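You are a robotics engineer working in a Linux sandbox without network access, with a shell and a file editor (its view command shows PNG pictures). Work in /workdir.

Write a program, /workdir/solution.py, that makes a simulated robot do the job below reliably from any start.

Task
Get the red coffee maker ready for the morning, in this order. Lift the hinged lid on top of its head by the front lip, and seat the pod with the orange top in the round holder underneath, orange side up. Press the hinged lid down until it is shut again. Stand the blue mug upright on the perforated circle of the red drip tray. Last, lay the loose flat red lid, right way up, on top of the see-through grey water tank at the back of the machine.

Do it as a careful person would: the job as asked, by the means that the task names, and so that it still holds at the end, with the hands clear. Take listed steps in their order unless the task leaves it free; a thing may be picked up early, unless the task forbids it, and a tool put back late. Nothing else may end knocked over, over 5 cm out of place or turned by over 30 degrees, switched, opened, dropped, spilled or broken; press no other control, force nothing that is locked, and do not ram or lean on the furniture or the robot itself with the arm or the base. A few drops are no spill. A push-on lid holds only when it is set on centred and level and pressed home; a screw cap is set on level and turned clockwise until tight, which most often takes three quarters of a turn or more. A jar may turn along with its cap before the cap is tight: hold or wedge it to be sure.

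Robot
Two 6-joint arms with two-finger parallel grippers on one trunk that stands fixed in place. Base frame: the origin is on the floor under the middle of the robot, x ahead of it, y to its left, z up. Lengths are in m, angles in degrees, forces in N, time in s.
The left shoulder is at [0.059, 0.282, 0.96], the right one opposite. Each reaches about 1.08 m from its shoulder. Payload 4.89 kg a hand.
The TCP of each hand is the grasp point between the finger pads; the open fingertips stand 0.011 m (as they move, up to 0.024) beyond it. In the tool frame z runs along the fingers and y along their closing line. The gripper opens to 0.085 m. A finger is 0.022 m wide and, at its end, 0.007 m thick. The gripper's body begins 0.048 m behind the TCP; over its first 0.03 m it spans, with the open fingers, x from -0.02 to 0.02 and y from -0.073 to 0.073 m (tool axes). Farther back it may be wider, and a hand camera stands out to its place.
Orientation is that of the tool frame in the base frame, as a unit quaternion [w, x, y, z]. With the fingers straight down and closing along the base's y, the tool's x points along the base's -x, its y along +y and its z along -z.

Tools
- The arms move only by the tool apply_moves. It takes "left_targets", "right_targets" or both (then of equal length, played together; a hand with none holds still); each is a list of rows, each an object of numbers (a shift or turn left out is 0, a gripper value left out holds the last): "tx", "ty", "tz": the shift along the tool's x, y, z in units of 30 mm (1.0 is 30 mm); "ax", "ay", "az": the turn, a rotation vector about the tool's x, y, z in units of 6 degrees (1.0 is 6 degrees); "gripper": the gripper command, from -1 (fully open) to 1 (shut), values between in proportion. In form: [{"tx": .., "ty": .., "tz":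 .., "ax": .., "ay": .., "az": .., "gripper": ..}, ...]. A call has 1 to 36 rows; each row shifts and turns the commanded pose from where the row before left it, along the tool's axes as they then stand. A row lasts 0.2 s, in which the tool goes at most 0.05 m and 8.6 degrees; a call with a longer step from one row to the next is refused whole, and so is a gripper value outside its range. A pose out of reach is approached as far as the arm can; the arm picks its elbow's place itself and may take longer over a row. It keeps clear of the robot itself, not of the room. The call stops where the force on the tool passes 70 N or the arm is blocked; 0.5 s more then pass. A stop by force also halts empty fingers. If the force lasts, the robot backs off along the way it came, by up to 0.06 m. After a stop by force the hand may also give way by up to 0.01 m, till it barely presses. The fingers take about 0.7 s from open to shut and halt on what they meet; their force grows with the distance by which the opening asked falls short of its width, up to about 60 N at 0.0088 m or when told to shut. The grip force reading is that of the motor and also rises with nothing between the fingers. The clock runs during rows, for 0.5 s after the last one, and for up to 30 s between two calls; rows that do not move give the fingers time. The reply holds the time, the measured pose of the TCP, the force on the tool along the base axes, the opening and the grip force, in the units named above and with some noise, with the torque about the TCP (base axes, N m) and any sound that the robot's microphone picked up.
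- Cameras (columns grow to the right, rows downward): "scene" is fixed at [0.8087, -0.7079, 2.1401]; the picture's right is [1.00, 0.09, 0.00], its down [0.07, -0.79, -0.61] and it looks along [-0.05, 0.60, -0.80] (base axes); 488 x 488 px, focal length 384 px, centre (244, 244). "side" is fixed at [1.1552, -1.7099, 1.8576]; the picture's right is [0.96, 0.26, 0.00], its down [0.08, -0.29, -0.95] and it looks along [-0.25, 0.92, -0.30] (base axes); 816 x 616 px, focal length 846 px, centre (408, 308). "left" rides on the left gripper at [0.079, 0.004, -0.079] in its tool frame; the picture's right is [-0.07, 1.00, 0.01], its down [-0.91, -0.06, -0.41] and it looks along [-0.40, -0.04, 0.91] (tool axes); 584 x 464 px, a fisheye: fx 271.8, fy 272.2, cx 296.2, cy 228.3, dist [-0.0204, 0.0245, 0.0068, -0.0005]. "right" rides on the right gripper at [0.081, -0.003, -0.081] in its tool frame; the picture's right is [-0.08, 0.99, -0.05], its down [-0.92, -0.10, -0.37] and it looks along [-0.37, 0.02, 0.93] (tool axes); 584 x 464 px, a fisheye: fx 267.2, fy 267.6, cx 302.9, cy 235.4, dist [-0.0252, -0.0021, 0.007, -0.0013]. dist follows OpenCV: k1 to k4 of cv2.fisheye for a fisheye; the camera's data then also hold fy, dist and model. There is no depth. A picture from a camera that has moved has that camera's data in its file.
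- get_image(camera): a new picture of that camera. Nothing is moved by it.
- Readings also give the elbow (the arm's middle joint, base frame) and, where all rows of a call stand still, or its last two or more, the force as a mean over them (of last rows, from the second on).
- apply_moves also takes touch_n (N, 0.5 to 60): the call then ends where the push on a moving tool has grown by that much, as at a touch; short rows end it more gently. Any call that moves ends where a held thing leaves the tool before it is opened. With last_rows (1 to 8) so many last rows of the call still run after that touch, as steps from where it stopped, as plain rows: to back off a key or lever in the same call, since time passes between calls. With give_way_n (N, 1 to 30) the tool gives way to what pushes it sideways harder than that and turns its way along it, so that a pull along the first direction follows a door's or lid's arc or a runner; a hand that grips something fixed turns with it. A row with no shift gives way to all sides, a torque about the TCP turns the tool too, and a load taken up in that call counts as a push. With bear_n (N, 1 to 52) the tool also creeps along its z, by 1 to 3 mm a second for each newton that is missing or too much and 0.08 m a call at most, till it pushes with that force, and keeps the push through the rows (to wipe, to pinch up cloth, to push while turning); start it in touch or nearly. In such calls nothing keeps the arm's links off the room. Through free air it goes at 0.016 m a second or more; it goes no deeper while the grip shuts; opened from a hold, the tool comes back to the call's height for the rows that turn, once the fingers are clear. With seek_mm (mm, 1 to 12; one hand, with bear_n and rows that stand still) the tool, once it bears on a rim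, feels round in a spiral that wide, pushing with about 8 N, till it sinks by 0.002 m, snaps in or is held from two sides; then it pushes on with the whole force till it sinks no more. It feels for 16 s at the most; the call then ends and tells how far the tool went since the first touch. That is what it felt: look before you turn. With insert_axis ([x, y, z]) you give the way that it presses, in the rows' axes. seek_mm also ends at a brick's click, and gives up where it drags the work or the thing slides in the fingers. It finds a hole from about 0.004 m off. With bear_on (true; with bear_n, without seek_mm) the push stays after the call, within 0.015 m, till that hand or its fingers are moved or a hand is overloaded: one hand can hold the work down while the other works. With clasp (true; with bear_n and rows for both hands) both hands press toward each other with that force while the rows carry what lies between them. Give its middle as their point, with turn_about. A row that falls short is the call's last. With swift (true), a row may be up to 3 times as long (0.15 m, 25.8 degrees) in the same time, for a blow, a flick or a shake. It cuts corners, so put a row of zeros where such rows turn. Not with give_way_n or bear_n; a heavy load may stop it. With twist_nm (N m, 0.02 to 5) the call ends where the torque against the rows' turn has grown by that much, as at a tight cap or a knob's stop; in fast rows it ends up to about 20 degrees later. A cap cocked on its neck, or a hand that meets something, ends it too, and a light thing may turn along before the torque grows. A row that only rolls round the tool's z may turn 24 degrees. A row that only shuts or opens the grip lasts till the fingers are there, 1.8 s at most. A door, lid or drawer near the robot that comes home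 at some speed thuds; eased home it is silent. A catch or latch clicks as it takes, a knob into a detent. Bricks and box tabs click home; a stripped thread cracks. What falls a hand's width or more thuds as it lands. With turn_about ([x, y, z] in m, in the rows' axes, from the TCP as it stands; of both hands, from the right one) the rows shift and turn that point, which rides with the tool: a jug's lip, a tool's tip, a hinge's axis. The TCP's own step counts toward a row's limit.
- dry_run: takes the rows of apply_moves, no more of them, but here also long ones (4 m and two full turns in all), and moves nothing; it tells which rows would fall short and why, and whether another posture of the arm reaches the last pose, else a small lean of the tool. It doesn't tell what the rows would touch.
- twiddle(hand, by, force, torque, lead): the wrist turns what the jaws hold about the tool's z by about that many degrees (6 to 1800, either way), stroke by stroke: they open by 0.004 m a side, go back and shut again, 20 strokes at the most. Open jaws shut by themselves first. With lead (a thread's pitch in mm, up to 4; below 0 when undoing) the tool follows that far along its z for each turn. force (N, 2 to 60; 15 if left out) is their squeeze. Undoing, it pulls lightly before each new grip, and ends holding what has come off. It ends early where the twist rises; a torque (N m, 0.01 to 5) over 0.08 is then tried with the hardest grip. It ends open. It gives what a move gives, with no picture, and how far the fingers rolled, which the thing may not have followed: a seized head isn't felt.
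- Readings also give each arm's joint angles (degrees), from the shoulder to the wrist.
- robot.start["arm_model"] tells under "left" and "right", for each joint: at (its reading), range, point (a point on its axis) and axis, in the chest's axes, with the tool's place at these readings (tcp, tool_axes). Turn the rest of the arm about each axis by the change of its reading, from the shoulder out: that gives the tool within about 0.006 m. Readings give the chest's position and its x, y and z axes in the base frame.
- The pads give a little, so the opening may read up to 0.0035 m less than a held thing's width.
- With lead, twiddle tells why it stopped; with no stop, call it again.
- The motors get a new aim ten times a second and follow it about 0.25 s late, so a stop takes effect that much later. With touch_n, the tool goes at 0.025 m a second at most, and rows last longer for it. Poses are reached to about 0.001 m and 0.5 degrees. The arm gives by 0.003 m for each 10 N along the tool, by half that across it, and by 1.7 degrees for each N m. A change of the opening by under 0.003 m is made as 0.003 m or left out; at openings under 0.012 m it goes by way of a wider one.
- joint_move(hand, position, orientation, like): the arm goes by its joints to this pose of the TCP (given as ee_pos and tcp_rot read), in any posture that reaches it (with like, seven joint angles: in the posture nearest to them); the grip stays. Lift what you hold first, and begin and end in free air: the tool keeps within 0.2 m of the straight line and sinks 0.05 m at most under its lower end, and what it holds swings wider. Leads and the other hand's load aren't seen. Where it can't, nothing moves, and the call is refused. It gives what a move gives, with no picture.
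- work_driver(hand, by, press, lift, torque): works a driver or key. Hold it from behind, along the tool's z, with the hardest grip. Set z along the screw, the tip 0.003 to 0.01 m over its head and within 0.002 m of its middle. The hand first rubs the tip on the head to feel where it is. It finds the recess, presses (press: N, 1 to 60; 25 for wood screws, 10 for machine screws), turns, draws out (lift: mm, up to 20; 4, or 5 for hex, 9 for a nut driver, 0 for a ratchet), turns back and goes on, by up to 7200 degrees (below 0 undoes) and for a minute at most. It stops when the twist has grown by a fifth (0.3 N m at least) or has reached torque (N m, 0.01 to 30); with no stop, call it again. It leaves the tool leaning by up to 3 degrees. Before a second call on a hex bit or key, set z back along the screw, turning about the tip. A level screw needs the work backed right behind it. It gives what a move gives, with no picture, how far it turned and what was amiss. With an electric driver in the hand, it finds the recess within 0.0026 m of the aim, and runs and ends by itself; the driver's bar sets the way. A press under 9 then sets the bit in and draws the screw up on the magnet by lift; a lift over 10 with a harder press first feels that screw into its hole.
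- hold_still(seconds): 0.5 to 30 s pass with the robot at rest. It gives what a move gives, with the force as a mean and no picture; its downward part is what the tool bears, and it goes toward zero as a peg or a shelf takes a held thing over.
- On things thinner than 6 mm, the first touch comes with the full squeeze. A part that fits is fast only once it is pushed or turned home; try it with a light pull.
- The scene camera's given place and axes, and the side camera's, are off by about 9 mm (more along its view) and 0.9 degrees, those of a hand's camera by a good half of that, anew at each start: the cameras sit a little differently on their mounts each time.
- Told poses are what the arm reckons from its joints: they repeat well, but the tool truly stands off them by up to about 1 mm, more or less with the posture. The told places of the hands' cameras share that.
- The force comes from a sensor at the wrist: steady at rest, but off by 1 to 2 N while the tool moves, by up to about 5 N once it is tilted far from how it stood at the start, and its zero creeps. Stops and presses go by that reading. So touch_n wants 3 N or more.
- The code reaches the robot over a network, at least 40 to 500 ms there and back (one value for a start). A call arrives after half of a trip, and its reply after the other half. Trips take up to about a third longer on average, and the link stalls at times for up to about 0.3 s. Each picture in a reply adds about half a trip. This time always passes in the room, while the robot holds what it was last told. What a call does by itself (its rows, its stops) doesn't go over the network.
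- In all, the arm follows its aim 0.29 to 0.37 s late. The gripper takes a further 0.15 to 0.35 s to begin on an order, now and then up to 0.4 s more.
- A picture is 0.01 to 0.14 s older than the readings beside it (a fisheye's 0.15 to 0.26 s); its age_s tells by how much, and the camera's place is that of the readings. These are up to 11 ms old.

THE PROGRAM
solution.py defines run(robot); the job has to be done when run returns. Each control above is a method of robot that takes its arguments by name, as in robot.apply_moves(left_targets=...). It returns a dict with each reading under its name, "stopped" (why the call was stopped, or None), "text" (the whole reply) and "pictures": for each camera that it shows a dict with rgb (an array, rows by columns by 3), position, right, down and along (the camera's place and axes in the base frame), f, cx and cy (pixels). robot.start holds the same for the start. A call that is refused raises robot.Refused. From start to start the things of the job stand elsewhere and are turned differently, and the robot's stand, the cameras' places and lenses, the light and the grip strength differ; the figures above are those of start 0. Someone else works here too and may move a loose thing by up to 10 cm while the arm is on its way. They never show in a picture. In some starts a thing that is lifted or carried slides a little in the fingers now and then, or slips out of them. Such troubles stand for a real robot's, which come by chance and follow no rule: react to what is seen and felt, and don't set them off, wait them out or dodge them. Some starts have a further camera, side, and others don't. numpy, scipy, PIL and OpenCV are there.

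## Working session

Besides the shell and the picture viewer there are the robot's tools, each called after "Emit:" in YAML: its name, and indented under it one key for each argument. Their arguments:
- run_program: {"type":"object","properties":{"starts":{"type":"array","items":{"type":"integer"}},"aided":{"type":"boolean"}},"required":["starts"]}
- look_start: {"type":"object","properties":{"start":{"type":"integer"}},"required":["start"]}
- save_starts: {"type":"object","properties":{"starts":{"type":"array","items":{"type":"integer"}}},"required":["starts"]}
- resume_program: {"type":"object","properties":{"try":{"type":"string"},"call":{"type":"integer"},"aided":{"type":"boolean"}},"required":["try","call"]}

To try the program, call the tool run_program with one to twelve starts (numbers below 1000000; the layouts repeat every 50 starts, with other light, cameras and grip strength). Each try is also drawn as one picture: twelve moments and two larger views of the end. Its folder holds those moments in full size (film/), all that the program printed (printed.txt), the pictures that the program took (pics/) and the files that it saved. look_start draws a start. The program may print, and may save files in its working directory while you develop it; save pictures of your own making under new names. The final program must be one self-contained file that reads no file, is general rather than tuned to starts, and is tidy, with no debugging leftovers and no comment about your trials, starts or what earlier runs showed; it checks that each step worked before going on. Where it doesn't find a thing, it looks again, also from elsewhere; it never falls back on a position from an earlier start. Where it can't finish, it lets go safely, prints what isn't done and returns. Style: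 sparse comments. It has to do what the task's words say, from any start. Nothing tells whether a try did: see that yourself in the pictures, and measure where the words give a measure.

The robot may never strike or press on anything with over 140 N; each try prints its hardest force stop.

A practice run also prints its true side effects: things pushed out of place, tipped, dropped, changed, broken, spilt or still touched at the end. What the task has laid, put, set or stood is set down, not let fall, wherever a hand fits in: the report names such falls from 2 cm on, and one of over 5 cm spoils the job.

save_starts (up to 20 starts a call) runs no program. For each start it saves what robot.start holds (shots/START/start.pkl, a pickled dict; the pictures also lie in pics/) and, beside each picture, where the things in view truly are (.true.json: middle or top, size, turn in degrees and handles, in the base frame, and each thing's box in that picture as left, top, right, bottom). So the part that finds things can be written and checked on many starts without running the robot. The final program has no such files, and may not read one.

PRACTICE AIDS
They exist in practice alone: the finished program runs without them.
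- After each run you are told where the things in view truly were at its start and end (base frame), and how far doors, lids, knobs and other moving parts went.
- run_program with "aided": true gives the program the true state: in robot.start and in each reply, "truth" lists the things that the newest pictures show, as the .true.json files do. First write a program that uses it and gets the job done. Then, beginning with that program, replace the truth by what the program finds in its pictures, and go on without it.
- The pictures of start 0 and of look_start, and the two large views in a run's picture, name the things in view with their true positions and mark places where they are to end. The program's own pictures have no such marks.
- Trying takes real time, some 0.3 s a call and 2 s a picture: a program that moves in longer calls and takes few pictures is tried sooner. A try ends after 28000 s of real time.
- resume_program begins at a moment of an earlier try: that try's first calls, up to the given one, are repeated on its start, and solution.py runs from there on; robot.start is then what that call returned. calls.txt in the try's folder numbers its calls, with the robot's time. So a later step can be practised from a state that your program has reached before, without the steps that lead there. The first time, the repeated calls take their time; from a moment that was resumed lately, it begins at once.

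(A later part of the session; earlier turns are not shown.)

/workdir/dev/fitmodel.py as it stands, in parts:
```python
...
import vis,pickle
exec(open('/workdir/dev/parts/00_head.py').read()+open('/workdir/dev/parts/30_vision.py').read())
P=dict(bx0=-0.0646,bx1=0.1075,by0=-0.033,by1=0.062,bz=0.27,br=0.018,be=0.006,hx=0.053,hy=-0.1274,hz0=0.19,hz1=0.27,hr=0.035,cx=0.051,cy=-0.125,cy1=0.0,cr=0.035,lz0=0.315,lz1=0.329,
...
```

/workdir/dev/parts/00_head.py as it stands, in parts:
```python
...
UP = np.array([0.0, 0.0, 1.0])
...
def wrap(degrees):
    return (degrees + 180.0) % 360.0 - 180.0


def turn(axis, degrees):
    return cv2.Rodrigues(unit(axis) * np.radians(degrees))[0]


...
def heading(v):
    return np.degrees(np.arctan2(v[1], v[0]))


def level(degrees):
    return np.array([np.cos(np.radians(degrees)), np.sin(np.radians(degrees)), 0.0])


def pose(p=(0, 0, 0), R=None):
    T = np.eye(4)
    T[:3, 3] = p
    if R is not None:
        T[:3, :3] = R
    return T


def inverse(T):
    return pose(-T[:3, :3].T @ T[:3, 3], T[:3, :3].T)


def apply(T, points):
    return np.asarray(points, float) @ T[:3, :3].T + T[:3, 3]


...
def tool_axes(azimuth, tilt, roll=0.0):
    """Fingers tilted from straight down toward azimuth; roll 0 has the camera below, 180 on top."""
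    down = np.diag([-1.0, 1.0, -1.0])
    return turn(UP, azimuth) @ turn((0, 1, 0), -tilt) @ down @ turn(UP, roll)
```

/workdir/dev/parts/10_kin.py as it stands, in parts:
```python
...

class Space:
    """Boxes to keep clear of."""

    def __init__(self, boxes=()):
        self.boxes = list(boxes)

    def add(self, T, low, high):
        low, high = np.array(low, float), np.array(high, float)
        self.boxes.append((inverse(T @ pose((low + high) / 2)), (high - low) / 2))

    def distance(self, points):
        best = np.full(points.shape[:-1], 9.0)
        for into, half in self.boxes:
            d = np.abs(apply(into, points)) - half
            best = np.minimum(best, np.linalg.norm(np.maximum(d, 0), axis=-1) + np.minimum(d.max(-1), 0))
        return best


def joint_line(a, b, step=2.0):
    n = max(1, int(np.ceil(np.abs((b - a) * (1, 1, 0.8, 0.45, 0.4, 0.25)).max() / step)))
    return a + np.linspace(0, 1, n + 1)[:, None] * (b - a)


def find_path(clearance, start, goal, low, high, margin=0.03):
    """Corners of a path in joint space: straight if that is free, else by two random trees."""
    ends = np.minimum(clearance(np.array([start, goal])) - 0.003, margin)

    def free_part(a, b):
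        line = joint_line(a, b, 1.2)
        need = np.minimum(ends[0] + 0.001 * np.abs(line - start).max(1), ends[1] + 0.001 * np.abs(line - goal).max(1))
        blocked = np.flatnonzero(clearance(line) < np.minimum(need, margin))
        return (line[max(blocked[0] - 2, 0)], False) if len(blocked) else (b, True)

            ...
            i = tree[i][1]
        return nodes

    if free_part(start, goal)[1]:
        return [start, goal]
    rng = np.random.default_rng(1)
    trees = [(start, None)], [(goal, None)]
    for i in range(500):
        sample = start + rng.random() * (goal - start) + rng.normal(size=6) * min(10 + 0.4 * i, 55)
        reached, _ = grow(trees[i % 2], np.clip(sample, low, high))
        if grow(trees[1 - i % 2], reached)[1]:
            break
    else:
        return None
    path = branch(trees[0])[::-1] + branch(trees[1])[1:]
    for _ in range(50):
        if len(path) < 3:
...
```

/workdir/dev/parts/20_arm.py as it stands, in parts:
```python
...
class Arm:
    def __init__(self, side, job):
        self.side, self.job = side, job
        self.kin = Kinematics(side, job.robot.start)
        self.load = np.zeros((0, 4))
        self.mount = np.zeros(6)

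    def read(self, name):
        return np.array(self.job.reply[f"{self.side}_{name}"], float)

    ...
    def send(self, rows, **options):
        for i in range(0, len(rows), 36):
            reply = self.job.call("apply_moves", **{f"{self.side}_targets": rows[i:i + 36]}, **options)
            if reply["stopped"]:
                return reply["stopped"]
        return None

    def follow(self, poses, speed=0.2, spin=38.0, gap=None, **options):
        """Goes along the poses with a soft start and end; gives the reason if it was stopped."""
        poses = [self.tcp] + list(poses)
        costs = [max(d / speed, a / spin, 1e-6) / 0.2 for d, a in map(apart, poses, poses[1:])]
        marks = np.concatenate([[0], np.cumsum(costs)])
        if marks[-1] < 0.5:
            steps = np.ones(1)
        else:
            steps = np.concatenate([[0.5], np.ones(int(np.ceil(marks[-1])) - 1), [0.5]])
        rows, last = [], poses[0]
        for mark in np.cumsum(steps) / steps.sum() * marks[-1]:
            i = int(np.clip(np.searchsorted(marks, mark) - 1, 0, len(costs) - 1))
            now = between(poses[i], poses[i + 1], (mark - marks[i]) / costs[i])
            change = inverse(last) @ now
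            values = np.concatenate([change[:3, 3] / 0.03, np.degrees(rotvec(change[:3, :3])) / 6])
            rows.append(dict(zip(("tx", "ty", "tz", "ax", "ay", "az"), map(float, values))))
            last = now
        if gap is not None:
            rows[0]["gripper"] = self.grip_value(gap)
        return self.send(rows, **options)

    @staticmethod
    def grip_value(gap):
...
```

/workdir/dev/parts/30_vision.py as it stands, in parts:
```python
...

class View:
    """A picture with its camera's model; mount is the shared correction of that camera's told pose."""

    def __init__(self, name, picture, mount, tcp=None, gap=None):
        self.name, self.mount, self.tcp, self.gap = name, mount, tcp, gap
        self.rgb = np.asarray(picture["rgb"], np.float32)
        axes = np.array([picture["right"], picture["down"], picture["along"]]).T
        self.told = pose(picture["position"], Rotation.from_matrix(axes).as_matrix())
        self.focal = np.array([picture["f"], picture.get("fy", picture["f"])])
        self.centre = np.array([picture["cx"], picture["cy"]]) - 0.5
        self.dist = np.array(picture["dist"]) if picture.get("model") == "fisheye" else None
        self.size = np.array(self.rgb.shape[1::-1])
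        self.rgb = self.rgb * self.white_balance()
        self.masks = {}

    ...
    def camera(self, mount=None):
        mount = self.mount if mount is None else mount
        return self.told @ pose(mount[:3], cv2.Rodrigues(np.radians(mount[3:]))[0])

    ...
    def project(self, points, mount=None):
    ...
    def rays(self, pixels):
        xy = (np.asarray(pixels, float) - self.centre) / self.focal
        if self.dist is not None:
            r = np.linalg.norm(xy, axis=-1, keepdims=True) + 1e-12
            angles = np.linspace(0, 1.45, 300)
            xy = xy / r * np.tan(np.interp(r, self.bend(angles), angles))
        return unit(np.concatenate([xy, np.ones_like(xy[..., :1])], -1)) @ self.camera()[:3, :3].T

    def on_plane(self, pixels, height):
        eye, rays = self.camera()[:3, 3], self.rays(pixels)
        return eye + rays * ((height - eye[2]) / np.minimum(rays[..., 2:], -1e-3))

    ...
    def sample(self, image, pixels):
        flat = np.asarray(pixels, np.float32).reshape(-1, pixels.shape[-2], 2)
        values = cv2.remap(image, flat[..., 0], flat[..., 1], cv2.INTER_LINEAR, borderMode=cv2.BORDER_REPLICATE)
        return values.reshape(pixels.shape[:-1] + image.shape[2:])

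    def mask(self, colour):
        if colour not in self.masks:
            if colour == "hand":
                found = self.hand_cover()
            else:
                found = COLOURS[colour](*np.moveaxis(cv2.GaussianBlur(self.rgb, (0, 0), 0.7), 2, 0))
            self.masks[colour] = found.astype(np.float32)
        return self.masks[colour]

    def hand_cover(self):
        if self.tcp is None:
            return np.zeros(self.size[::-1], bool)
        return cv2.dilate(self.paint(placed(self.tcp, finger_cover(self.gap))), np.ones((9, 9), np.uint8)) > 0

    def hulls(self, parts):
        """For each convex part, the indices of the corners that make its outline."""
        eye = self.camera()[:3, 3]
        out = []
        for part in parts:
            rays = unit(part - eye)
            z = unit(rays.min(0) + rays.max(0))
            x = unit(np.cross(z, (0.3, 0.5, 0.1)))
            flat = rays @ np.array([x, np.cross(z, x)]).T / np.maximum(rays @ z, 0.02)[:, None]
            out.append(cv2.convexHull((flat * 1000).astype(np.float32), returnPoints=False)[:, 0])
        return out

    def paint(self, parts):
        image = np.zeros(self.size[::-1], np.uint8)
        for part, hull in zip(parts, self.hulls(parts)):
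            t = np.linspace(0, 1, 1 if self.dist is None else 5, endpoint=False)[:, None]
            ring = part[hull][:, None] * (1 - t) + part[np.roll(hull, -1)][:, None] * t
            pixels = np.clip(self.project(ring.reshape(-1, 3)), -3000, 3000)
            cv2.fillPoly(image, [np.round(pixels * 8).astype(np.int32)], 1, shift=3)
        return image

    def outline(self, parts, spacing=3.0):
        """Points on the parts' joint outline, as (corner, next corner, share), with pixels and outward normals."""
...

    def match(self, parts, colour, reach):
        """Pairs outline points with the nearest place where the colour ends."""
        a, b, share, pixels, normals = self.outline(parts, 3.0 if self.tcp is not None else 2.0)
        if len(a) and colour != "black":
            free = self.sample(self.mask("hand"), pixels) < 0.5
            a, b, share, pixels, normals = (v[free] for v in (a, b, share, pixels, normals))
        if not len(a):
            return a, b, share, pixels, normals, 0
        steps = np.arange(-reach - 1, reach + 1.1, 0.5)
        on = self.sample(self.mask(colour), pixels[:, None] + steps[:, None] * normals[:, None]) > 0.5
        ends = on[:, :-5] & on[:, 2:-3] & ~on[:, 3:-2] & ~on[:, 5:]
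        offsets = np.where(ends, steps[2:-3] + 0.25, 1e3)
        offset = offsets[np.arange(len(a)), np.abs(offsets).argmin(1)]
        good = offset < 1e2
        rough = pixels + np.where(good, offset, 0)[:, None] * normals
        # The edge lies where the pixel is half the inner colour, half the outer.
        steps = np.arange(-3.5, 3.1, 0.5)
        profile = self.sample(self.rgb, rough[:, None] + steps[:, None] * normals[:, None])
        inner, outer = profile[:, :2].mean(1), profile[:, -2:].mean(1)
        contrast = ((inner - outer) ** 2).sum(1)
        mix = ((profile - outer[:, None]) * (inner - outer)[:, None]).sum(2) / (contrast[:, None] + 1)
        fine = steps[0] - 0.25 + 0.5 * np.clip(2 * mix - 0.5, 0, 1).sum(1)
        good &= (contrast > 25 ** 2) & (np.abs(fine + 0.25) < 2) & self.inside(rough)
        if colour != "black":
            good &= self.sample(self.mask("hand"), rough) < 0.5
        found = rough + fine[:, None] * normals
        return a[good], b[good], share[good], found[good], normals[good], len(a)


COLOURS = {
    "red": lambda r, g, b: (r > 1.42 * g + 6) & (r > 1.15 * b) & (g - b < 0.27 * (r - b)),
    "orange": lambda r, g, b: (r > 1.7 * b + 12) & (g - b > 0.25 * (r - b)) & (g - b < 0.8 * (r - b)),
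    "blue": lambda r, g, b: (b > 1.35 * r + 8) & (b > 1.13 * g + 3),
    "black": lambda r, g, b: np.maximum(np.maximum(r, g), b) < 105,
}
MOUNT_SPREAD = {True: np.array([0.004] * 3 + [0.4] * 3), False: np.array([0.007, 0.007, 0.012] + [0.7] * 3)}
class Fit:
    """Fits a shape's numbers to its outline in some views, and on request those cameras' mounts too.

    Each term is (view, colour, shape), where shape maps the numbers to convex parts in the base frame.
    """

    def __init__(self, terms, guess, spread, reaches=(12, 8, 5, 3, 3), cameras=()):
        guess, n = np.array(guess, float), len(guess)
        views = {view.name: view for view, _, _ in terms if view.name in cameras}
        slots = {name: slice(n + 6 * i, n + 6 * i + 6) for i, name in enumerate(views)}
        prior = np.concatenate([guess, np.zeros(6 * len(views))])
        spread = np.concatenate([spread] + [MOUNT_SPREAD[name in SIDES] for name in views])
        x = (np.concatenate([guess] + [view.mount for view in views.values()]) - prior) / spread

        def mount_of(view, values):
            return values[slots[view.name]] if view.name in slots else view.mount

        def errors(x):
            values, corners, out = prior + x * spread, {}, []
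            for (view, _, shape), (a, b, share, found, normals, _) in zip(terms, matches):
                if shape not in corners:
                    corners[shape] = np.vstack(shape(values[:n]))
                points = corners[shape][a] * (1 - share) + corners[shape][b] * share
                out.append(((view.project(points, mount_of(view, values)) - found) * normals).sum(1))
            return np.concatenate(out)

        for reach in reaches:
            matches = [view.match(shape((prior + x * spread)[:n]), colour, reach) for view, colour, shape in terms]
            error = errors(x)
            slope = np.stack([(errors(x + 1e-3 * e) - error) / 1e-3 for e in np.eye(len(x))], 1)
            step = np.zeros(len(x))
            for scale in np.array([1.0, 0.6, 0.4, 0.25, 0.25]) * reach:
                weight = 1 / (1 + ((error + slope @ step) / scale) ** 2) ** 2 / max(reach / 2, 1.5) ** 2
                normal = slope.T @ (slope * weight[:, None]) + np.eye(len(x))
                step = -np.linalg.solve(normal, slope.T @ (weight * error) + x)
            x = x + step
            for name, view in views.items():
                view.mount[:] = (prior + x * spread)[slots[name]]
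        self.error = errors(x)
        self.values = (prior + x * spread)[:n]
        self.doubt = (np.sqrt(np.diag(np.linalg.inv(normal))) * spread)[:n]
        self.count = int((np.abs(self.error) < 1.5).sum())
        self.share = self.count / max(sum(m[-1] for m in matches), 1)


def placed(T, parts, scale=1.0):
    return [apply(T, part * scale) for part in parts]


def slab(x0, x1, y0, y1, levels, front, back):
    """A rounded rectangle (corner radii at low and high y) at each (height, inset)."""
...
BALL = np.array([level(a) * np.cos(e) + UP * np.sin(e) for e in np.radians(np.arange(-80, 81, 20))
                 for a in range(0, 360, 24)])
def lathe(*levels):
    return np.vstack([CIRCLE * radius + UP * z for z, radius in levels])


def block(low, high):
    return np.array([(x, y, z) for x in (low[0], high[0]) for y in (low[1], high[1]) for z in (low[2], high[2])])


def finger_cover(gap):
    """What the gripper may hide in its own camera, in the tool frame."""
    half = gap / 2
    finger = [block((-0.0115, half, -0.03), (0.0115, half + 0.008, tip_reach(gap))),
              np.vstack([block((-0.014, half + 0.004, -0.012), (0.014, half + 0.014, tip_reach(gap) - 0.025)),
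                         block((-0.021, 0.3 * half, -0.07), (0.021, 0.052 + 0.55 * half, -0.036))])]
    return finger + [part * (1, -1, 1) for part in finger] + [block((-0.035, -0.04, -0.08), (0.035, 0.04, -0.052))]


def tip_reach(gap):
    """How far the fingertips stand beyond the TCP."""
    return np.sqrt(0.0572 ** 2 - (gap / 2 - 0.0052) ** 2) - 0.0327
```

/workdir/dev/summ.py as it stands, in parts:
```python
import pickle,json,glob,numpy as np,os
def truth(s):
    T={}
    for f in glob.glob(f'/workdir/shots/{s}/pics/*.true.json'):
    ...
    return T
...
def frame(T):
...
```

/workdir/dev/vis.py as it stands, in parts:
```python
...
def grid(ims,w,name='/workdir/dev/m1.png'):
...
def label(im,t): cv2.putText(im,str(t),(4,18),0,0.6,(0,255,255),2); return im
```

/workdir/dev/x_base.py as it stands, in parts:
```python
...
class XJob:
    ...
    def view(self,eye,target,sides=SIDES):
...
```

View /workdir/dev/m1.png

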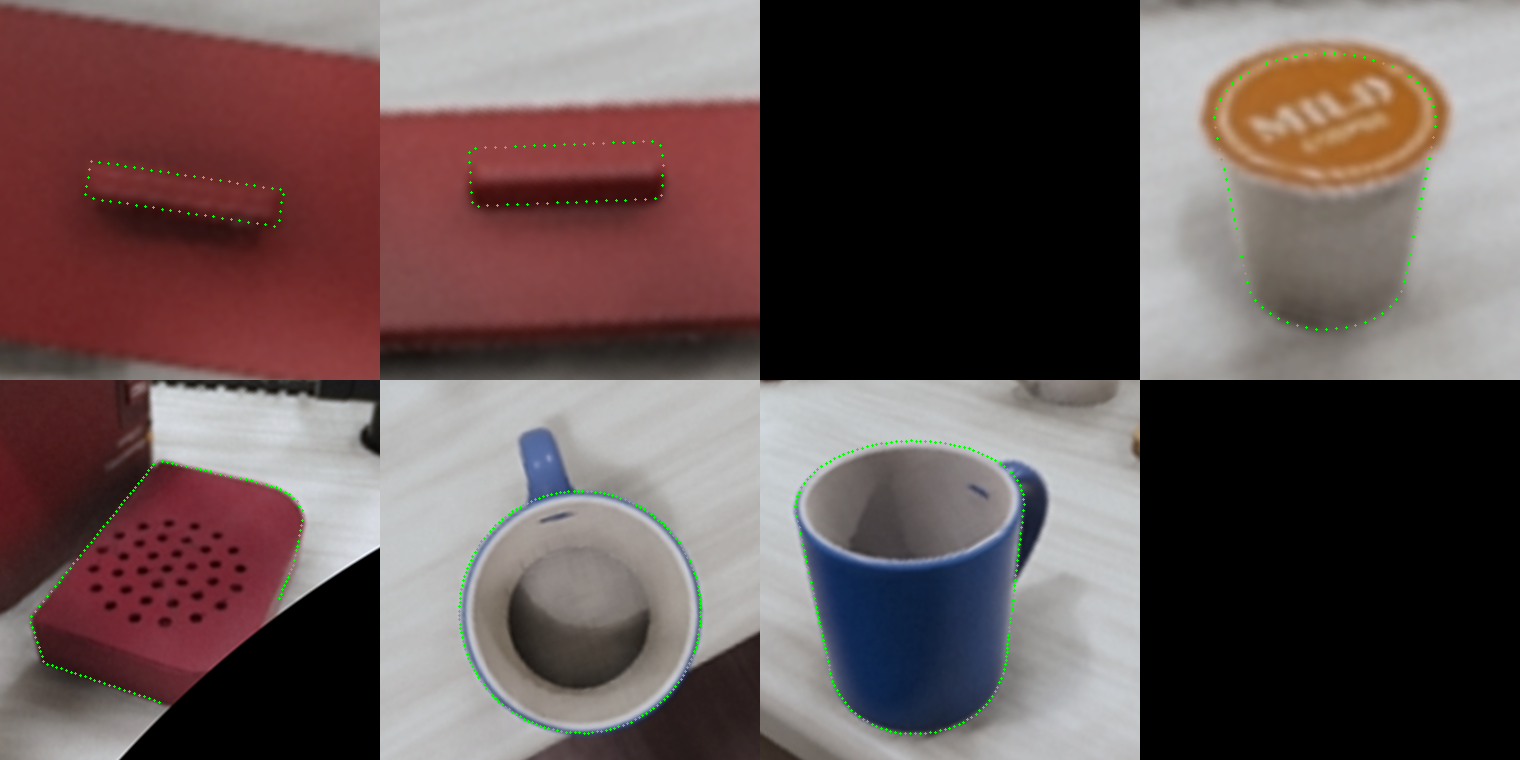

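```bash
cd /workdir/dev; python3 - <<'E'
import re
s=open('parts/10_kin.py').read()
a=s.index('class Space:'); b=s.index('def joint_line')
s=s[:a]+'''class Space:
    """Boxes, with rounded upright edges, to keep clear of."""

    def __init__(self):
        self.boxes = []

    def add(self, T, low, high, radius=0.0, scale=1.0):
        low, high, radius = np.array(low) * scale, np.array(high) * scale, radius * scale
        self.boxes.append((inverse(T @ pose((low + high) / 2)), (high - low) / 2 - (radius, radius, 0), radius))

    def distance(self, points):
        def outside(a, b):
            return np.hypot(np.maximum(a, 0), np.maximum(b, 0)) + np.minimum(np.maximum(a, b), 0)

        flat = points.reshape(-1, 3)
        best = np.full(len(flat), 9.0)
        for into, half, radius in self.boxes:
            x, y, z = (np.abs(apply(into, flat)) - half).T
            best = np.minimum(best, outside(outside(x, y) - radius, z))
        return best.reshape(points.shape[:-1])


'''+s[b:]
s=s.replace('def joint_line(a, b, step=2.0):','def line_between(a, b, step=2.0):').replace('joint_line(','line_between(')
s=s.replace('def find_path(clearance, start, goal, low, high, margin=0.03):\n    """Corners of a path in joint space: straight if that is free, else by two random trees."""','def find_path(clearance, start, goal, low, high, margin=0.03):\n    """Corners of a path in six coordinates: straight if that is free, else by two random trees."""')
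s=s.replace('rng.normal(size=6) * min(10 + 0.4 * i, 55)','rng.normal(size=6) * (high - low) * min(0.06 + 0.002 * i, 0.25)')
open('parts/10_kin.py','w').write(s)

s=open('parts/20_arm.py').read()
s=s.replace('joint_line(','line_between(')
s=s.replace('''        return self.send(rows, **options)

    @static''','''        return self.send(rows + [{}, {}], **options)

    @static''')
s=s.replace('''        self.mount = np.zeros(6)
''','''        self.eye = inverse(self.tcp) @ told_pose(job.robot.start["pictures"][side])
''')
open('parts/20_arm.py','w').write(s)

s=open('parts/30_vision.py').read()
s=s.replace('''class View:''','''def told_pose(picture):
    axes = np.array([picture["right"], picture["down"], picture["along"]]).T
    return pose(picture["position"], Rotation.from_matrix(axes).as_matrix())


class View:''')
s=s.replace('''        axes = np.array([picture["right"], picture["down"], picture["along"]]).T
        self.told = pose(picture["position"], Rotation.from_matrix(axes).as_matrix())
''','''        self.told = told_pose(picture)
''')
s=s.replace('''    def match(self, parts, colour, reach):
        """Pairs outline points with the nearest place where the colour ends."""
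        a, b, share, pixels, normals = self.outline(parts, 3.0 if self.tcp is not None else 2.0)
        if len(a) and colour != "black":
            free = self.sample(self.mask("hand"), pixels) < 0.5
''','''    def match(self, parts, colour, reach, hidden):
        """Pairs outline points with the nearest place where the colour ends."""
        a, b, share, pixels, normals = self.outline(parts, 3.0 if self.tcp is not None else 2.0)
        if len(a):
            free = self.sample(hidden, pixels) < 0.5
''')
s=s.replace('''        if colour != "black":
            good &= self.sample(self.mask("hand"), rough) < 0.5
''','''        good &= self.sample(hidden, rough) < 0.5
''')
a=s.index('    def mask(self, colour):'); b=s.index('    def hulls')
s=s[:a]+'''    def mask(self, colour):
        if colour not in self.masks:
            channels = np.moveaxis(cv2.GaussianBlur(self.rgb, (0, 0), 0.7), 2, 0)
            self.masks[colour] = COLOURS[colour](*channels).astype(np.float32)
        return self.masks[colour]

    def hidden(self, parts=()):
        """Where these parts or the camera's own fingers are in the way."""
        if self.tcp is not None:
            parts = list(parts) + placed(self.tcp, finger_cover(self.gap))
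        return cv2.dilate(self.paint(parts), np.ones((5, 5), np.uint8)).astype(np.float32)

'''+s[b:]
s=s.replace('''    "black": lambda r, g, b: np.maximum(np.maximum(r, g), b) < 105,
''','''    "not blue": lambda r, g, b: ~COLOURS["blue"](r, g, b),
    "not red": lambda r, g, b: ~COLOURS["red"](r, g, b),
''')
s=s.replace('Each term is (view, colour, shape), where','Each term is (view, colour, shape, hidden), where')
s=s.replace('for view, _, _ in terms if','for view, *_ in terms if').replace('for (view, _, shape), (a,','for (view, _, shape, _), (a,')
s=s.replace('''            matches = [view.match(shape((prior + x * spread)[:n]), colour, reach) for view, colour, shape in terms]
''','''            values = (prior + x * spread)[:n]
            matches = [view.match(shape(values), colour, reach, hidden) for view, colour, shape, hidden in terms]
''')
s=s.replace('''            pixels = np.clip(self.project(ring.reshape(-1, 3)), -3000, 3000)
            cv2.fillPoly(image, [np.round(pixels * 8).astype(np.int32)], 1, shift=3)
''','''            if apply(inverse(self.told), part)[:, 2].mean() > 0:
                pixels = np.clip(self.project(ring.reshape(-1, 3)), -3000, 3000)
                cv2.fillPoly(image, [np.round(pixels * 8).astype(np.int32)], 1, shift=3)
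''')
a=s.index('def finger_cover'); b=s.index('def tip_reach')
s=s[:a]+'''def finger_cover(gap):
    """What the gripper hides in its own camera, in the tool frame."""
    half, tip = gap / 2, tip_reach(gap)
    finger = [block((-0.011, half, tip - 0.038), (0.011, half + 0.007, tip)),
              block((-0.008, half + 0.007, tip - 0.04), (0.008, half + 0.014, tip - 0.005)),
              np.vstack([block((-0.02, half + 0.003, tip - 0.05), (0.02, half + 0.033, tip - 0.039)),
                         block((-0.02, 0.005, -0.076), (0.02, 0.058 + 0.4 * half, -0.07))])]
    return finger + [part * (1, -1, 1) for part in finger]


'''+s[b:]
open('parts/30_vision.py','w').write(s)
E
cat > parts/40_things.py <<'E'

# ---------------------------------------------------------------- the machine and the loose things

class Machine:
    """Its frame: origin on the counter under the hinge, x along the hinge, y to the back.

    Lengths here are proportions, to be multiplied by the scale that the pictures give.
    """

    HINGE = np.array([0.0, 0.0, 0.298])
    BAR = np.array([0.0, -0.124, 0.3503])
    BAR_RADIUS = 0.0061
    OVERHANG = np.array([0.0, -0.124, 0.313])
    HOLDER = np.array([0.0, -0.076, 0.2572])
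    HOLDER_RIM = 0.2966
    TANK_TOP = np.array([0.0215, 0.1024, 0.2713])
    FIXED = [slab(-0.0643, 0.108, -0.0303, 0.063, ((0, 0.012), (0.004, 0.004), (0.012, 0), (0.263, 0),
                                                   (0.2715, 0.004), (0.2753, 0.012)), 0.021, 0.021),
             slab(-0.0513, 0.0513, -0.1266, -0.02, ((0.1854, 0), (0.2728, 0)), 0.031, 0),
             slab(-0.049, 0.049, -0.124, 0.0, ((0.27, 0), (0.2966, 0)), 0.03, 0)]
    BOW = np.array([(0.0476, -0.0202, 0.3218), (0.0436, -0.0942, 0.3432), (0.0271, -0.1238, 0.35),
                    (-0.0271, -0.1238, 0.35), (-0.0436, -0.0942, 0.3432), (-0.0476, -0.0202, 0.3218)])
    LID = [block((-0.049, -0.1, 0.2966), (0.049, 0.0, 0.313)),
           slab(-0.049, 0.049, -0.124, 0.0, ((0.313, 0), (0.3264, 0)), 0.03, 0),
           *(np.vstack([a + 0.0061 * BALL, b + 0.0061 * BALL]) for a, b in zip(BOW, BOW[1:]))]
    TANK = slab(-0.081, 0.081, -0.0355, 0.0355, ((-0.2713, 0), (0, 0)), 0.017, 0.017)

    def __init__(self, values):
        self.values = np.array(values, float)
        self.counter, self.yaw, self.scale, self.angle = self.values[2:]
        self.T = pose(self.values[:3], turn(UP, self.yaw))
        self.along_counter = self.T @ pose(R=turn(UP, 25.0))

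    def at(self, point):
        return apply(self.T, np.array(point) * self.scale)

    def lid_frame(self, angle):
        hinge = self.HINGE * self.scale
        return self.T @ pose(hinge, turn((-1, 0, 0), angle)) @ pose(-hinge)

    def parts(self):
        return placed(self.T, self.FIXED, self.scale) + placed(self.lid_frame(self.angle), self.LID, self.scale)

    def tank(self):
        return [self.at(self.TANK + self.TANK_TOP)]

    def on_counter(self, point):
        u, v, _ = apply(inverse(self.along_counter), point) / self.scale
        return -0.34 < u < 0.4 and -1.35 < v < 0.5

    def add_to(self, space, lid=True):
        k = self.scale
        space.add(self.T, (-0.065, -0.034, 0), (0.108, 0.141, 0.276), 0.016, k)
        space.add(self.T, (-0.052, -0.127, 0.185), (0.052, 0.02, 0.297), 0.03, k)
        if lid:
            space.add(self.lid_frame(self.angle), (-0.051, -0.129, 0.297), (0.051, 0.0, 0.355), 0.015, k)
        # Its surroundings, with room to spare: paper roll, counter, wall, wall cupboard, tap.
        space.add(self.T, (-0.08, 0.21, 0), (0.15, 0.44, 0.36), 0.1, k)
        for low, high in (((-0.33, -2, -1.2), (1, 2, 0)), ((-2, 0.62, -1), (2, 2, 2)),
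                          ((0.12, 0.25, 0.45), (2, 2, 2)), ((0.12, -0.3, 0), (0.5, -0.17, 0.52))):
            space.add(self.along_counter, low, high, 0.0, k)


class Tray:
    """Its numbers: x, y, yaw, half length, half width, height."""

    SHAPE = slab(-0.082, 0.082, -0.055, 0.055, ((0, 0.0012), (1, 0)), 0.034, 0.006) / (0.082, 0.055, 1)

    def __init__(self, machine, values=None):
        if values is None:
            values = [*machine.at((0.019, -0.113, 0))[:2], machine.yaw, *np.array([0.082, 0.055, 0.035]) * machine.scale]
        self.values = np.array(values, float)
        self.size = self.values[3:]
        self.T = pose((*self.values[:2], machine.counter), turn(UP, self.values[2]))

    def parts(self):
        return [apply(self.T, self.SHAPE * self.size)]

    def circle(self):
        return apply(self.T, self.size * (-0.254, 0.045, 1.03))

    def add_to(self, space):
        space.add(self.T, self.size * (-1, -1, 0), self.size, 0.006)


class Thing:
    """A loose thing. Its frame has the origin in the middle of its foot and z up when it stands."""

    size = size_spread = np.zeros(0)
    yaws = range(0, 360, 15)

    def __init__(self, scale):
        self.k = scale
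        self.T = None
        self.views = []

    def outlines(self):
        """(colour, function from the size to convex parts)."""
        return [(self.colour, self.parts)]

    def terms(self, views, state, cover=()):
        """Terms for a Fit whose numbers give the pose and size through state."""
        def shape_for(parts):
            def shape(values):
                T, size = state(values)
                return placed(T, parts(size))
            return shape

        shapes = [(colour, shape_for(parts)) for colour, parts in self.outlines()]
        return [(view, colour, shape, hidden) for view in views for hidden in [view.hidden(cover)]
                for colour, shape in shapes]

    def grasp(self, R, contact, behind_tip):
        """The tool's pose with the contact point that far behind the fingertips."""
        return pose(contact + R[:, 2] * (behind_tip - tip_reach(self.width)), R)


class Pod(Thing):
    name, colour = "pod", "orange"
    play = (0.004, 0.0008, 0.004, 5.0, 8.0, 5.0)

    def __init__(self, scale):
        super().__init__(scale)
        self.width, self.height = 0.049 * scale, 0.046 * scale
        self.seen_at, self.extent = self.height, (self.width, self.width)
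        self.open_gap, self.hold_gap, self.free_gap = self.width + 0.022, self.width - 0.004, self.width + 0.01

    def parts(self, size):
        return [lathe((self.height, self.width / 2))]

    def balls(self):
        return np.array([(0, 0, 0.018, 0.022), (0, 0, 0.033, 0.026)]) * self.k

    def add_to(self, space):
        space.add(self.T, (-0.025, -0.025, 0), (0.025, 0.025, 0.046), 0.025, self.k)

    def grasps(self):
        return [(self.grasp(tool_axes(azimuth, tilt, roll), UP * self.height, 0.012), 0.03 * tilt + (roll == 0))
                for azimuth in range(0, 360, 15) for tilt in (15, 25, 35, 45, 55) for roll in (0, 180)]


class Mug(Thing):
    """Its handle points along x; its size is radius and height."""

    name, colour = "mug", "blue"
    play = (0.004, 0.003, 0.004, 5.0, 6.0, 5.0)
    width, open_gap, hold_gap, free_gap = 0.011, 0.032, 0.0, 0.028

    def __init__(self, scale):
        super().__init__(scale)
        self.size, self.size_spread = np.array([0.0407, 0.0995]) * scale, np.array([0.002, 0.005])
        self.seen_at, self.extent = 0.055 * scale, (0.12 * scale, 0.09 * scale)

    @property
    def height(self):
        return self.size[1]

    def parts(self, size):
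        r, h = size
        return [lathe((0, r - 0.006), (0.003, r - 0.004), (0.009, r - 0.002), (h, r))]

    def outlines(self):
        return [("blue", self.parts), ("not blue", lambda size: [lathe((size[1], size[0] - 0.001))])]

    def handle(self):
        r, h = self.size
        angles = np.radians(np.linspace(-100, 100, 7))
        return np.stack([r + self.k * (0.006 + 0.029 * np.cos(angles)), 0 * angles, h * (0.56 + 0.3 * np.sin(angles))], 1)

    def balls(self):
        r, h = self.size
        wall = [(*(level(a) * (r - 0.017) + UP * z), 0.02) for a in range(0, 360, 60) for z in (0.017, h - 0.017)]
        return np.array(wall + [(*point, 0.009) for point in self.handle()[1:-1]])

    def add_to(self, space):
        r, h = self.size
        space.add(self.T, (-r, -r, 0), (r, r, h), r)
        space.add(self.T, (0, -0.01, 0), (r + 0.04, 0.01, h))

    def grasps(self):
        """On the rim, one finger inside, the tool leaning along the wall."""
        r, h = self.size
        out = []
        for place in range(45, 316, 15):
            for way in (-90, 90):
                for tilt in (25, 35, 42, 49, 56, 63):
                    slope = np.tan(np.radians(tilt))
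                    depth = min(0.012, 0.0105 / slope)
                    contact = level(place) * (r - self.width / 2) + level(place + way) * 0.004 * slope + UP * (h - depth)
                    out.append((self.grasp(tool_axes(place + way, tilt), contact, 0.01), 0.05 * tilt))
        return out


class TankLid(Thing):
    name, colour = "tank lid", "red"
    play = (0.004, 0.0008, 0.004, 2.0, 8.0, 2.0)
    yaws = (0, 180)
    SKIRT, PLATE = 0.0065, 0.0105
    open_gap, hold_gap, free_gap = 0.03, 0.0, 0.022

    def __init__(self, scale):
        super().__init__(scale)
        self.width, self.height = 0.007 * scale, 0.022 * scale
        self.seen_at, self.extent = 0.009 * scale, (0.166 * scale, 0.073 * scale)
        self.plate = slab(-0.0828, 0.0828, -0.0363, 0.0363, ((self.SKIRT, 0), (self.PLATE, 0.0005)), 0.019, 0.019) * scale

    def parts(self, size):
        return [self.plate]

    def balls(self):
        return np.array([(x, y, 0.008, 0.012) for x in np.linspace(-0.072, 0.072, 6) for y in (-0.026, 0.026)]) * self.k

    def add_to(self, space):
        space.add(self.T, (-0.083, -0.037, 0), (0.083, 0.037, 0.02), 0.019, self.k)

    def grasps(self):
        """On the tab, the fingers' lowest corner just over the middle of the plate."""
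        out = []
        for azimuth in (0, 180):
            for tilt in (0, 12, 24, 34, 42, 50, 57, 64):
                s, c = np.sin(np.radians(tilt)), np.cos(np.radians(tilt))
                tip = UP * (self.PLATE * self.k + 0.0015 + 0.011 * s) + level(azimuth) * 0.011 * c * min(1.0, tilt / 40)
                out += [(self.grasp(tool_axes(azimuth, tilt, roll), tip, 0.0), 0.03 * tilt + (roll == 0) * tilt / 15)
                        for roll in (0, 180) if roll or tilt < 30]
        return out

E
cat > parts/50_find.py <<'E'

# ---------------------------------------------------------------- finding things in pictures

def blobs(mask, least):
    """The pixels (column, row) of each patch, largest first."""
    count, labels, stats, _ = cv2.connectedComponentsWithStats(mask.astype(np.uint8))
    order = [i for i in 1 + np.argsort(-stats[1:, 4]) if stats[i, 4] >= least]
    return [np.argwhere(labels == i)[:, ::-1] for i in order[:25]]


def agreement(view, parts, colour, hidden):
    """Pixels of the parts that have the colour, less those that don't."""
    shown = (view.paint(parts) > 0) & (hidden < 0.5) & (view.rgb[..., 0] > 6)
    return float((2 * view.mask(colour)[shown] - 1).sum())


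def guess_machine(view):
    """The machine as one view shows it; its distance rests on its usual size."""
    red = cv2.morphologyEx(view.mask("red"), cv2.MORPH_OPEN, np.ones((3, 3), np.uint8))
    red = cv2.morphologyEx(red, cv2.MORPH_CLOSE, np.ones((9, 9), np.uint8))
    eye, best = view.camera()[:3, 3], (0.0, None)
    for pixels in blobs(red, 900)[:3]:
        target = np.zeros_like(red, bool)
        target[pixels[:, 1], pixels[:, 0]] = True
        ray = view.rays(pixels.mean(0))
        for yaw in range(-180, 180, 12):
            middle = eye + ray * 0.25 * view.focal[0] / np.sqrt(len(pixels))
            for _ in range(3):
                machine = Machine([*(middle - 0.17 * UP), yaw, 0.98, 0.0])
                drawn = view.paint(machine.parts()[:5] + Tray(machine).parts())
                m = cv2.moments(drawn, True)
                if not m["m00"]:
                    break
                off = (ray - view.rays([m["m10"] / m["m00"], m["m01"] / m["m00"]])) * np.linalg.norm(middle - eye)
                middle = eye + (middle + off - eye) * np.sqrt(m["m00"] / len(pixels))
            score = (target & (drawn > 0)).sum() / (target | (drawn > 0)).sum()
            if score > best[0] and 0.55 < machine.counter < 1.3:
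                best = score, machine
    return best[1] if best[0] > 0.6 else None


def range_machine(machine, first, second):
    """Slides and scales the machine along the first view's sight until the second view agrees."""
    eye, hidden = first.camera()[:3, 3], second.hidden()
    options = [Machine([*(eye + (machine.values[:3] - eye) * k / machine.scale), machine.yaw, k, machine.angle])
               for k in np.arange(0.8, 1.2, 0.008)]
    return max(options, key=lambda m: agreement(second, m.parts() + Tray(m).parts(), "red", hidden))


def find_lid_angle(machine, views):
    """The machine with its hinged lid as the views show it."""
    options = [Machine([*machine.values[:5], angle]) for angle in range(0, 85, 4)]
    hidden = [view.hidden(machine.parts()[:3] + Tray(machine).parts()) for view in views]
    return max(options, key=lambda m: sum(agreement(v, m.parts()[3:], "red", h) for v, h in zip(views, hidden)))


def fit_machine(machine, tray, views, spread, reaches, cameras=(), cover=()):
    def shape(values):
        return Machine(values).parts()

    def behind_tank(view):
        tank = cv2.erode(view.paint([machine.at(Machine.TANK * (1.08, 1.05, -0.24) + Machine.TANK_TOP * (1, 1, 0))]), None)
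        return np.maximum(view.hidden(tray.parts() + list(cover)), cv2.dilate(tank, None, iterations=3))

    fit = Fit([(view, "red", shape, behind_tank(view)) for view in views], machine.values, spread, reaches, cameras)
    return Machine(fit.values), fit


def fit_tray(machine, tray, views, search=False):
    def shape(values):
        return Tray(machine, values).parts()

    terms = [(view, "red", shape, view.hidden(machine.parts() + machine.tank())) for view in views]
    values = tray.values
    if search:
        def misfit(change):
            parts = shape(tray.values + np.concatenate([change, np.zeros(3)]))
            return -sum(agreement(view, parts, "red", hidden) for view, _, _, hidden in terms)

        simplex = np.vstack([np.zeros(3), np.diag([0.025, 0.025, 15.0])])
        change = minimize(misfit, np.zeros(3), method="Nelder-Mead", options={"initial_simplex": simplex, "maxfev": 70}).x
        values = values + np.concatenate([change, np.zeros(3)])
    fit = Fit(terms, values, [0.01, 0.01, 6.0] + [0.004 if search else 0.0003] * 3, (10, 7, 5, 3, 3))
    return Tray(machine, fit.values), fit


def fit_standing(thing, T, views, cover, reaches, resize=True):
    """Refines a thing's pose, keeping its height and lean."""
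    def state(v):
        return pose(T[:3, 3] + (v[0], v[1], 0), turn(UP, v[2]) @ T[:3, :3]), v[3:]

    spread = [0.02, 0.02, 15.0, *thing.size_spread * (1.0 if resize else 0.02)]
    fit = Fit(thing.terms(views, state, cover), [0, 0, 0, *thing.size], spread, reaches)
    fit.T, fit.size = state(fit.values)
    return fit


def find_thing(thing, view, machine, tray):
    """The best fit of the thing, standing on the counter, to a patch of its colour."""
    cover = machine.parts() + machine.tank() + tray.parts() if thing.colour == "red" else []
    mask = cv2.morphologyEx(view.mask(thing.colour), cv2.MORPH_CLOSE, np.ones((3, 3), np.uint8))
    eye, fits = view.camera()[:3, 3], []
    for pixels in blobs(mask * (view.hidden(cover) < 0.5), 25):
        points = view.on_plane(pixels, machine.counter + thing.seen_at)[:, :2]
        middle, sides, angle = cv2.minAreaRect((points * 1000).astype(np.float32))
        place = np.array([*np.array(middle) / 1000, machine.counter])
        ratio = np.sort(sides)[::-1] / 1000 / thing.extent
        if not machine.on_counter(place) or ratio.min() < 0.4 or ratio.max() > 1.9:
            continue
        reach = np.clip(0.3 * thing.extent[1] * view.focal[0] / np.linalg.norm(place - eye), 4, 30)
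        T = pose(place, turn(UP, angle + 90 * (sides[1] > sides[0])))
        fit = fit_standing(thing, T, [view], cover, np.geomspace(reach, 2.5, 7), resize=view.tcp is not None)
        if fit.share > thing.least_share and fit.count > 12:
            fits.append(fit)
    return max(fits, key=lambda fit: fit.share * np.sqrt(fit.count), default=None)


def turn_to_handle(mug, T, views):
    """The mug's pose turned about its axis to where the views show the handle."""
    hidden = [view.hidden(placed(T, mug.parts(mug.size))) for view in views]
    bow = mug.handle()
    handle = [np.vstack([a + block((-4, -6, -4), (4, 6, 4)) / 1000, b + block((-4, -6, -4), (4, 6, 4)) / 1000])
              for a, b in zip(bow, bow[1:])]
    weights = [(np.linalg.norm(view.told[:3, 3] - T[:3, 3]) / view.focal[0]) ** 2 for view in views]
    return max((T @ pose(R=turn(UP, yaw)) for yaw in range(0, 360, 5)),
               key=lambda U: sum(w * agreement(v, placed(U, handle), "blue", h) for v, h, w in zip(views, hidden, weights)))

E
python3 - <<'E'
s=open('/workdir/dev/parts/40_things.py').read()
s=s.replace('    yaws = range(0, 360, 15)\n','    yaws = range(0, 360, 15)\n    least_share = 0.6\n').replace('    name, colour = "mug", "blue"\n','    name, colour = "mug", "blue"\n    least_share = 0.25\n')
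open('/workdir/dev/parts/40_things.py','w').write(s)
E
cat > lib.py <<'E'
import sys,glob,pickle; sys.path.insert(0,'/workdir/dev')
import vis
from summ import truth,frame
exec(compile(''.join(open(f).read() for f in sorted(glob.glob('/workdir/dev/parts/*.py'))),'ALL','exec'))
E
cat > t_scene.py <<'E'
from lib import *
import time
for s in range(50):
    st=pickle.load(open(f'/workdir/shots/{s}/start.pkl','rb')); T=truth(s); R,o,k=frame(T)
    v=View('scene',st['pictures']['scene'],np.zeros(6)); t0=time.time()
    m=guess_machine(v); tm=Machine([*o,heading(R[:,0]),k,0])
    if m is None: print(s,'NONE'); continue
    m,f=fit_machine(m,Tray(m),[v],[.03,.03,.03,10,.001,.1],(8,6,4,3,3))
    e=v.told[:3,3]; d=(e+(m.values[:3]-e)*k/m.scale-o)*1000
    out=f'{s} d{np.linalg.norm(d):.0f} dz{(m.counter-o[2])*1000:.0f} y{wrap(m.yaw-tm.yaw):.0f} s{f.share:.2f}'
    tm,f=fit_machine(tm,Tray(tm),[v],[1e-5]*6,(10,8,6,4,3,3),['scene'])
    for C,n in ((Pod,'mild coffee pod'),(Mug,'mug'),(TankLid,'water tank lid')):
        th=C(k); f=find_thing(th,v,tm,Tray(tm))
        if f is None: out+=f' | {th.name} NONE'; continue
        ts=[t for t in json.load(open(f'/workdir/shots/{s}/pics/000_scene.true.json'))['things'] if t['name']==n] if (json:=__import__('json')) else 0
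        t=ts[0]; c=np.array(t['centre'])-(level(t['yaw'])*0.02*k if C is Mug else 0)
        if C is Mug: f.T=turn_to_handle(th,f.T,[v])
        dy=wrap(heading(f.T[:,0])-t['yaw']); dy=wrap(2*dy)/2 if C is TankLid else dy
        out+=f' | {np.linalg.norm((f.T[:3,3]-c)[:2])*1000:.0f} {f.share:.2f}'+(f' {dy:.0f}' if C is not Pod else '')
    print(out)
print(time.time()-t0)
E
python3 t_scene.py
```

```text
0 d61 dz-29 y0 s0.91 | 2 0.86 | mug NONE | 3 1.00 1
1 d53 dz-30 y1 s0.79 | 3 0.82 | mug NONE | 3 1.00 0
2 d54 dz-114 y0 s0.87 | 3 0.68 | mug NONE | 3 1.00 0
3 d108 dz-129 y-0 s0.57 | 2 0.89 | mug NONE | 2 0.99 0
4 d55 dz17 y-0 s0.91 | 3 0.79 | mug NONE | 3 1.00 0
5 d27 dz-116 y0 s0.84 | 11 1.00 | mug NONE | 10 1.00 1
6 d56 dz-1 y1 s0.51 | 5 0.97 | mug NONE | 4 0.70 -1
7 d37 dz-94 y0 s0.89 | 7 0.84 | mug NONE | 11 1.00 -0
8 d89 dz-138 y-1 s0.57 | 7 0.83 | 12 0.27 3 | 6 1.00 -0
9 d55 dz-25 y3 s0.58 | 6 0.83 | mug NONE | 8 1.00 0
10 d66 dz6 y5 s0.48 | 4 0.73 | mug NONE | 6 1.00 -0
11 d50 dz-116 y1 s0.79 | pod NONE | mug NONE | 2 1.00 0
12 d9 dz16 y1 s0.69 | 1 1.00 | mug NONE | 1 1.00 1
13 d51 dz-29 y-2 s0.78 | 6 0.83 | mug NONE | 7 1.00 -0
14 d65 dz-49 y-1 s0.45 | 4 0.70 | mug NONE | 5 1.00 0
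15 d82 dz-1 y0 s0.68 | 1 0.77 | mug NONE | 3 1.00 -1
16 d53 dz-98 y1 s0.80 | 4 0.91 | mug NONE | 4 1.00 -1
17 d61 dz-106 y-2 s0.60 | pod NONE | mug NONE | 3 0.98 -1
18 d36 dz39 y-1 s0.69 | 6 0.79 | mug NONE | 5 1.00 -1
19 d88 dz-17 y-0 s0.53 | 2 0.76 | mug NONE | 5 1.00 -0
20 d79 dz-7 y0 s0.59 | 1 0.74 | mug NONE | 1 1.00 0
21 d14 dz55 y-2 s0.74 | 1 1.00 | mug NONE | 1 1.00 -1
22 d41 dz10 y-1 s0.77 | pod NONE | mug NONE | 10 1.00 0
23 d48 dz-114 y-1 s0.77 | 3 0.67 | mug NONE | 2 1.00 0
24 d71 dz-41 y1 s0.60 | 3 0.78 | mug NONE | 2 1.00 -1
25 d41 dz40 y12 s0.36 | pod NONE | mug NONE | 5 1.00 0
26 d49 dz-1 y-1 s0.83 | 6 0.85 | mug NONE | 6 1.00 0
27 d19 dz-108 y-2 s0.84 | 2 0.76 | 6 0.44 -97 | 2 1.00 0
28 d68 dz-3 y-1 s0.74 | 7 0.85 | mug NONE | 8 1.00 0
29 d38 dz23 y-1 s0.74 | 2 0.96 | mug NONE | 3 1.00 1
30 d24 dz27 y4 s0.55 | pod NONE | mug NONE | 11 1.00 -0
31 d20 dz25 y0 s0.63 | 4 0.85 | mug NONE | 3 1.00 0
32 d87 dz-139 y-8 s0.40 | 3 0.62 | mug NONE | 3 0.69 -0
33 d16 dz49 y-2 s0.82 | 7 0.97 | mug NONE | 7 1.00 -0
34 d87 dz-39 y1 s0.66 | 3 0.78 | 329 0.25 155 | 4 1.00 1
35 d47 dz-104 y0 s0.72 | 7 0.78 | mug NONE | 8 1.00 -0
36 d90 dz-133 y11 s0.53 | 3 0.81 | 7 0.34 -114 | 5 1.00 -0
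37 d89 dz-22 y-0 s0.59 | 5 1.00 | mug NONE | 5 1.00 -0
38 d16 dz-78 y-2 s0.79 | 7 0.79 | mug NONE | 9 1.00 -0
39 d57 dz24 y-1 s0.72 | pod NONE | mug NONE | 9 1.00 0
40 d51 dz-6 y-1 s0.79 | 11 0.87 | mug NONE | 14 1.00 -0
41 d9 dz20 y0 s0.65 | pod NONE | mug NONE | 5 1.00 1
42 d13 dz54 y-2 s0.78 | pod NONE | mug NONE | 5 1.00 0
43 d34 dz18 y-1 s0.72 | pod NONE | mug NONE | 10 1.00 0
44 d49 dz30 y-1 s0.75 | 2 0.77 | mug NONE | 3 1.00 -0
45 d16 dz-16 y-1 s0.73 | 3 1.00 | mug NONE | 4 1.00 -1
46 d58 dz-122 y-1 s0.82 | 1 0.83 | 4 0.30 158 | 0 1.00 -1
47 d75 dz-26 y-2 s0.82 | 3 0.75 | mug NONE | 3 1.00 -0
48 d35 dz-90 y-1 s0.64 | 4 0.80 | mug NONE | 3 1.00 -0
49 d54 dz-15 y-1 s0.77 | 3 0.88 | mug NONE | 4 1.00 -0
0.26191043853759766
```

```bash
cd /workdir/dev; cat > t_mask.py <<'E'
from lib import *
import json
ims=[]
for n,c,half,ss in (('mug','blue',36,[0,1,4,5,6,10,11,13,17,22,25,34]),('mild coffee pod','orange',18,[11,17,22,25,30,39,41,42,43,32,6,8]),('coffee maker lid','red',90,[3,6,8,10,14,19,25,32,36,30,34,37])):
  a=[];b=[]
  for s in ss:
    st=pickle.load(open(f'/workdir/shots/{s}/start.pkl','rb')); v=View('scene',st['pictures']['scene'],np.zeros(6))
    t=[t for t in json.load(open(f'/workdir/shots/{s}/pics/000_scene.true.json'))['things'] if t['name']==n][0]
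    ce=((t['box'][0]+t['box'][2])/2,(t['box'][1]+t['box'][3])/2+(half>50)*20)
    f=lambda im:cv2.resize(cv2.getRectSubPix(np.clip(im,0,255).astype('u1'),(2*half,2*half),ce),(140,140),interpolation=0)
    a.append(vis.label(f(v.rgb[:,:,::-1]),s)); b.append(f(255*np.dstack([v.mask('blue'),v.mask('orange'),v.mask('red')])))
  ims+=a+b
vis.grid(ims,12)
E
python3 t_mask.py
```

```text
(no output)
```

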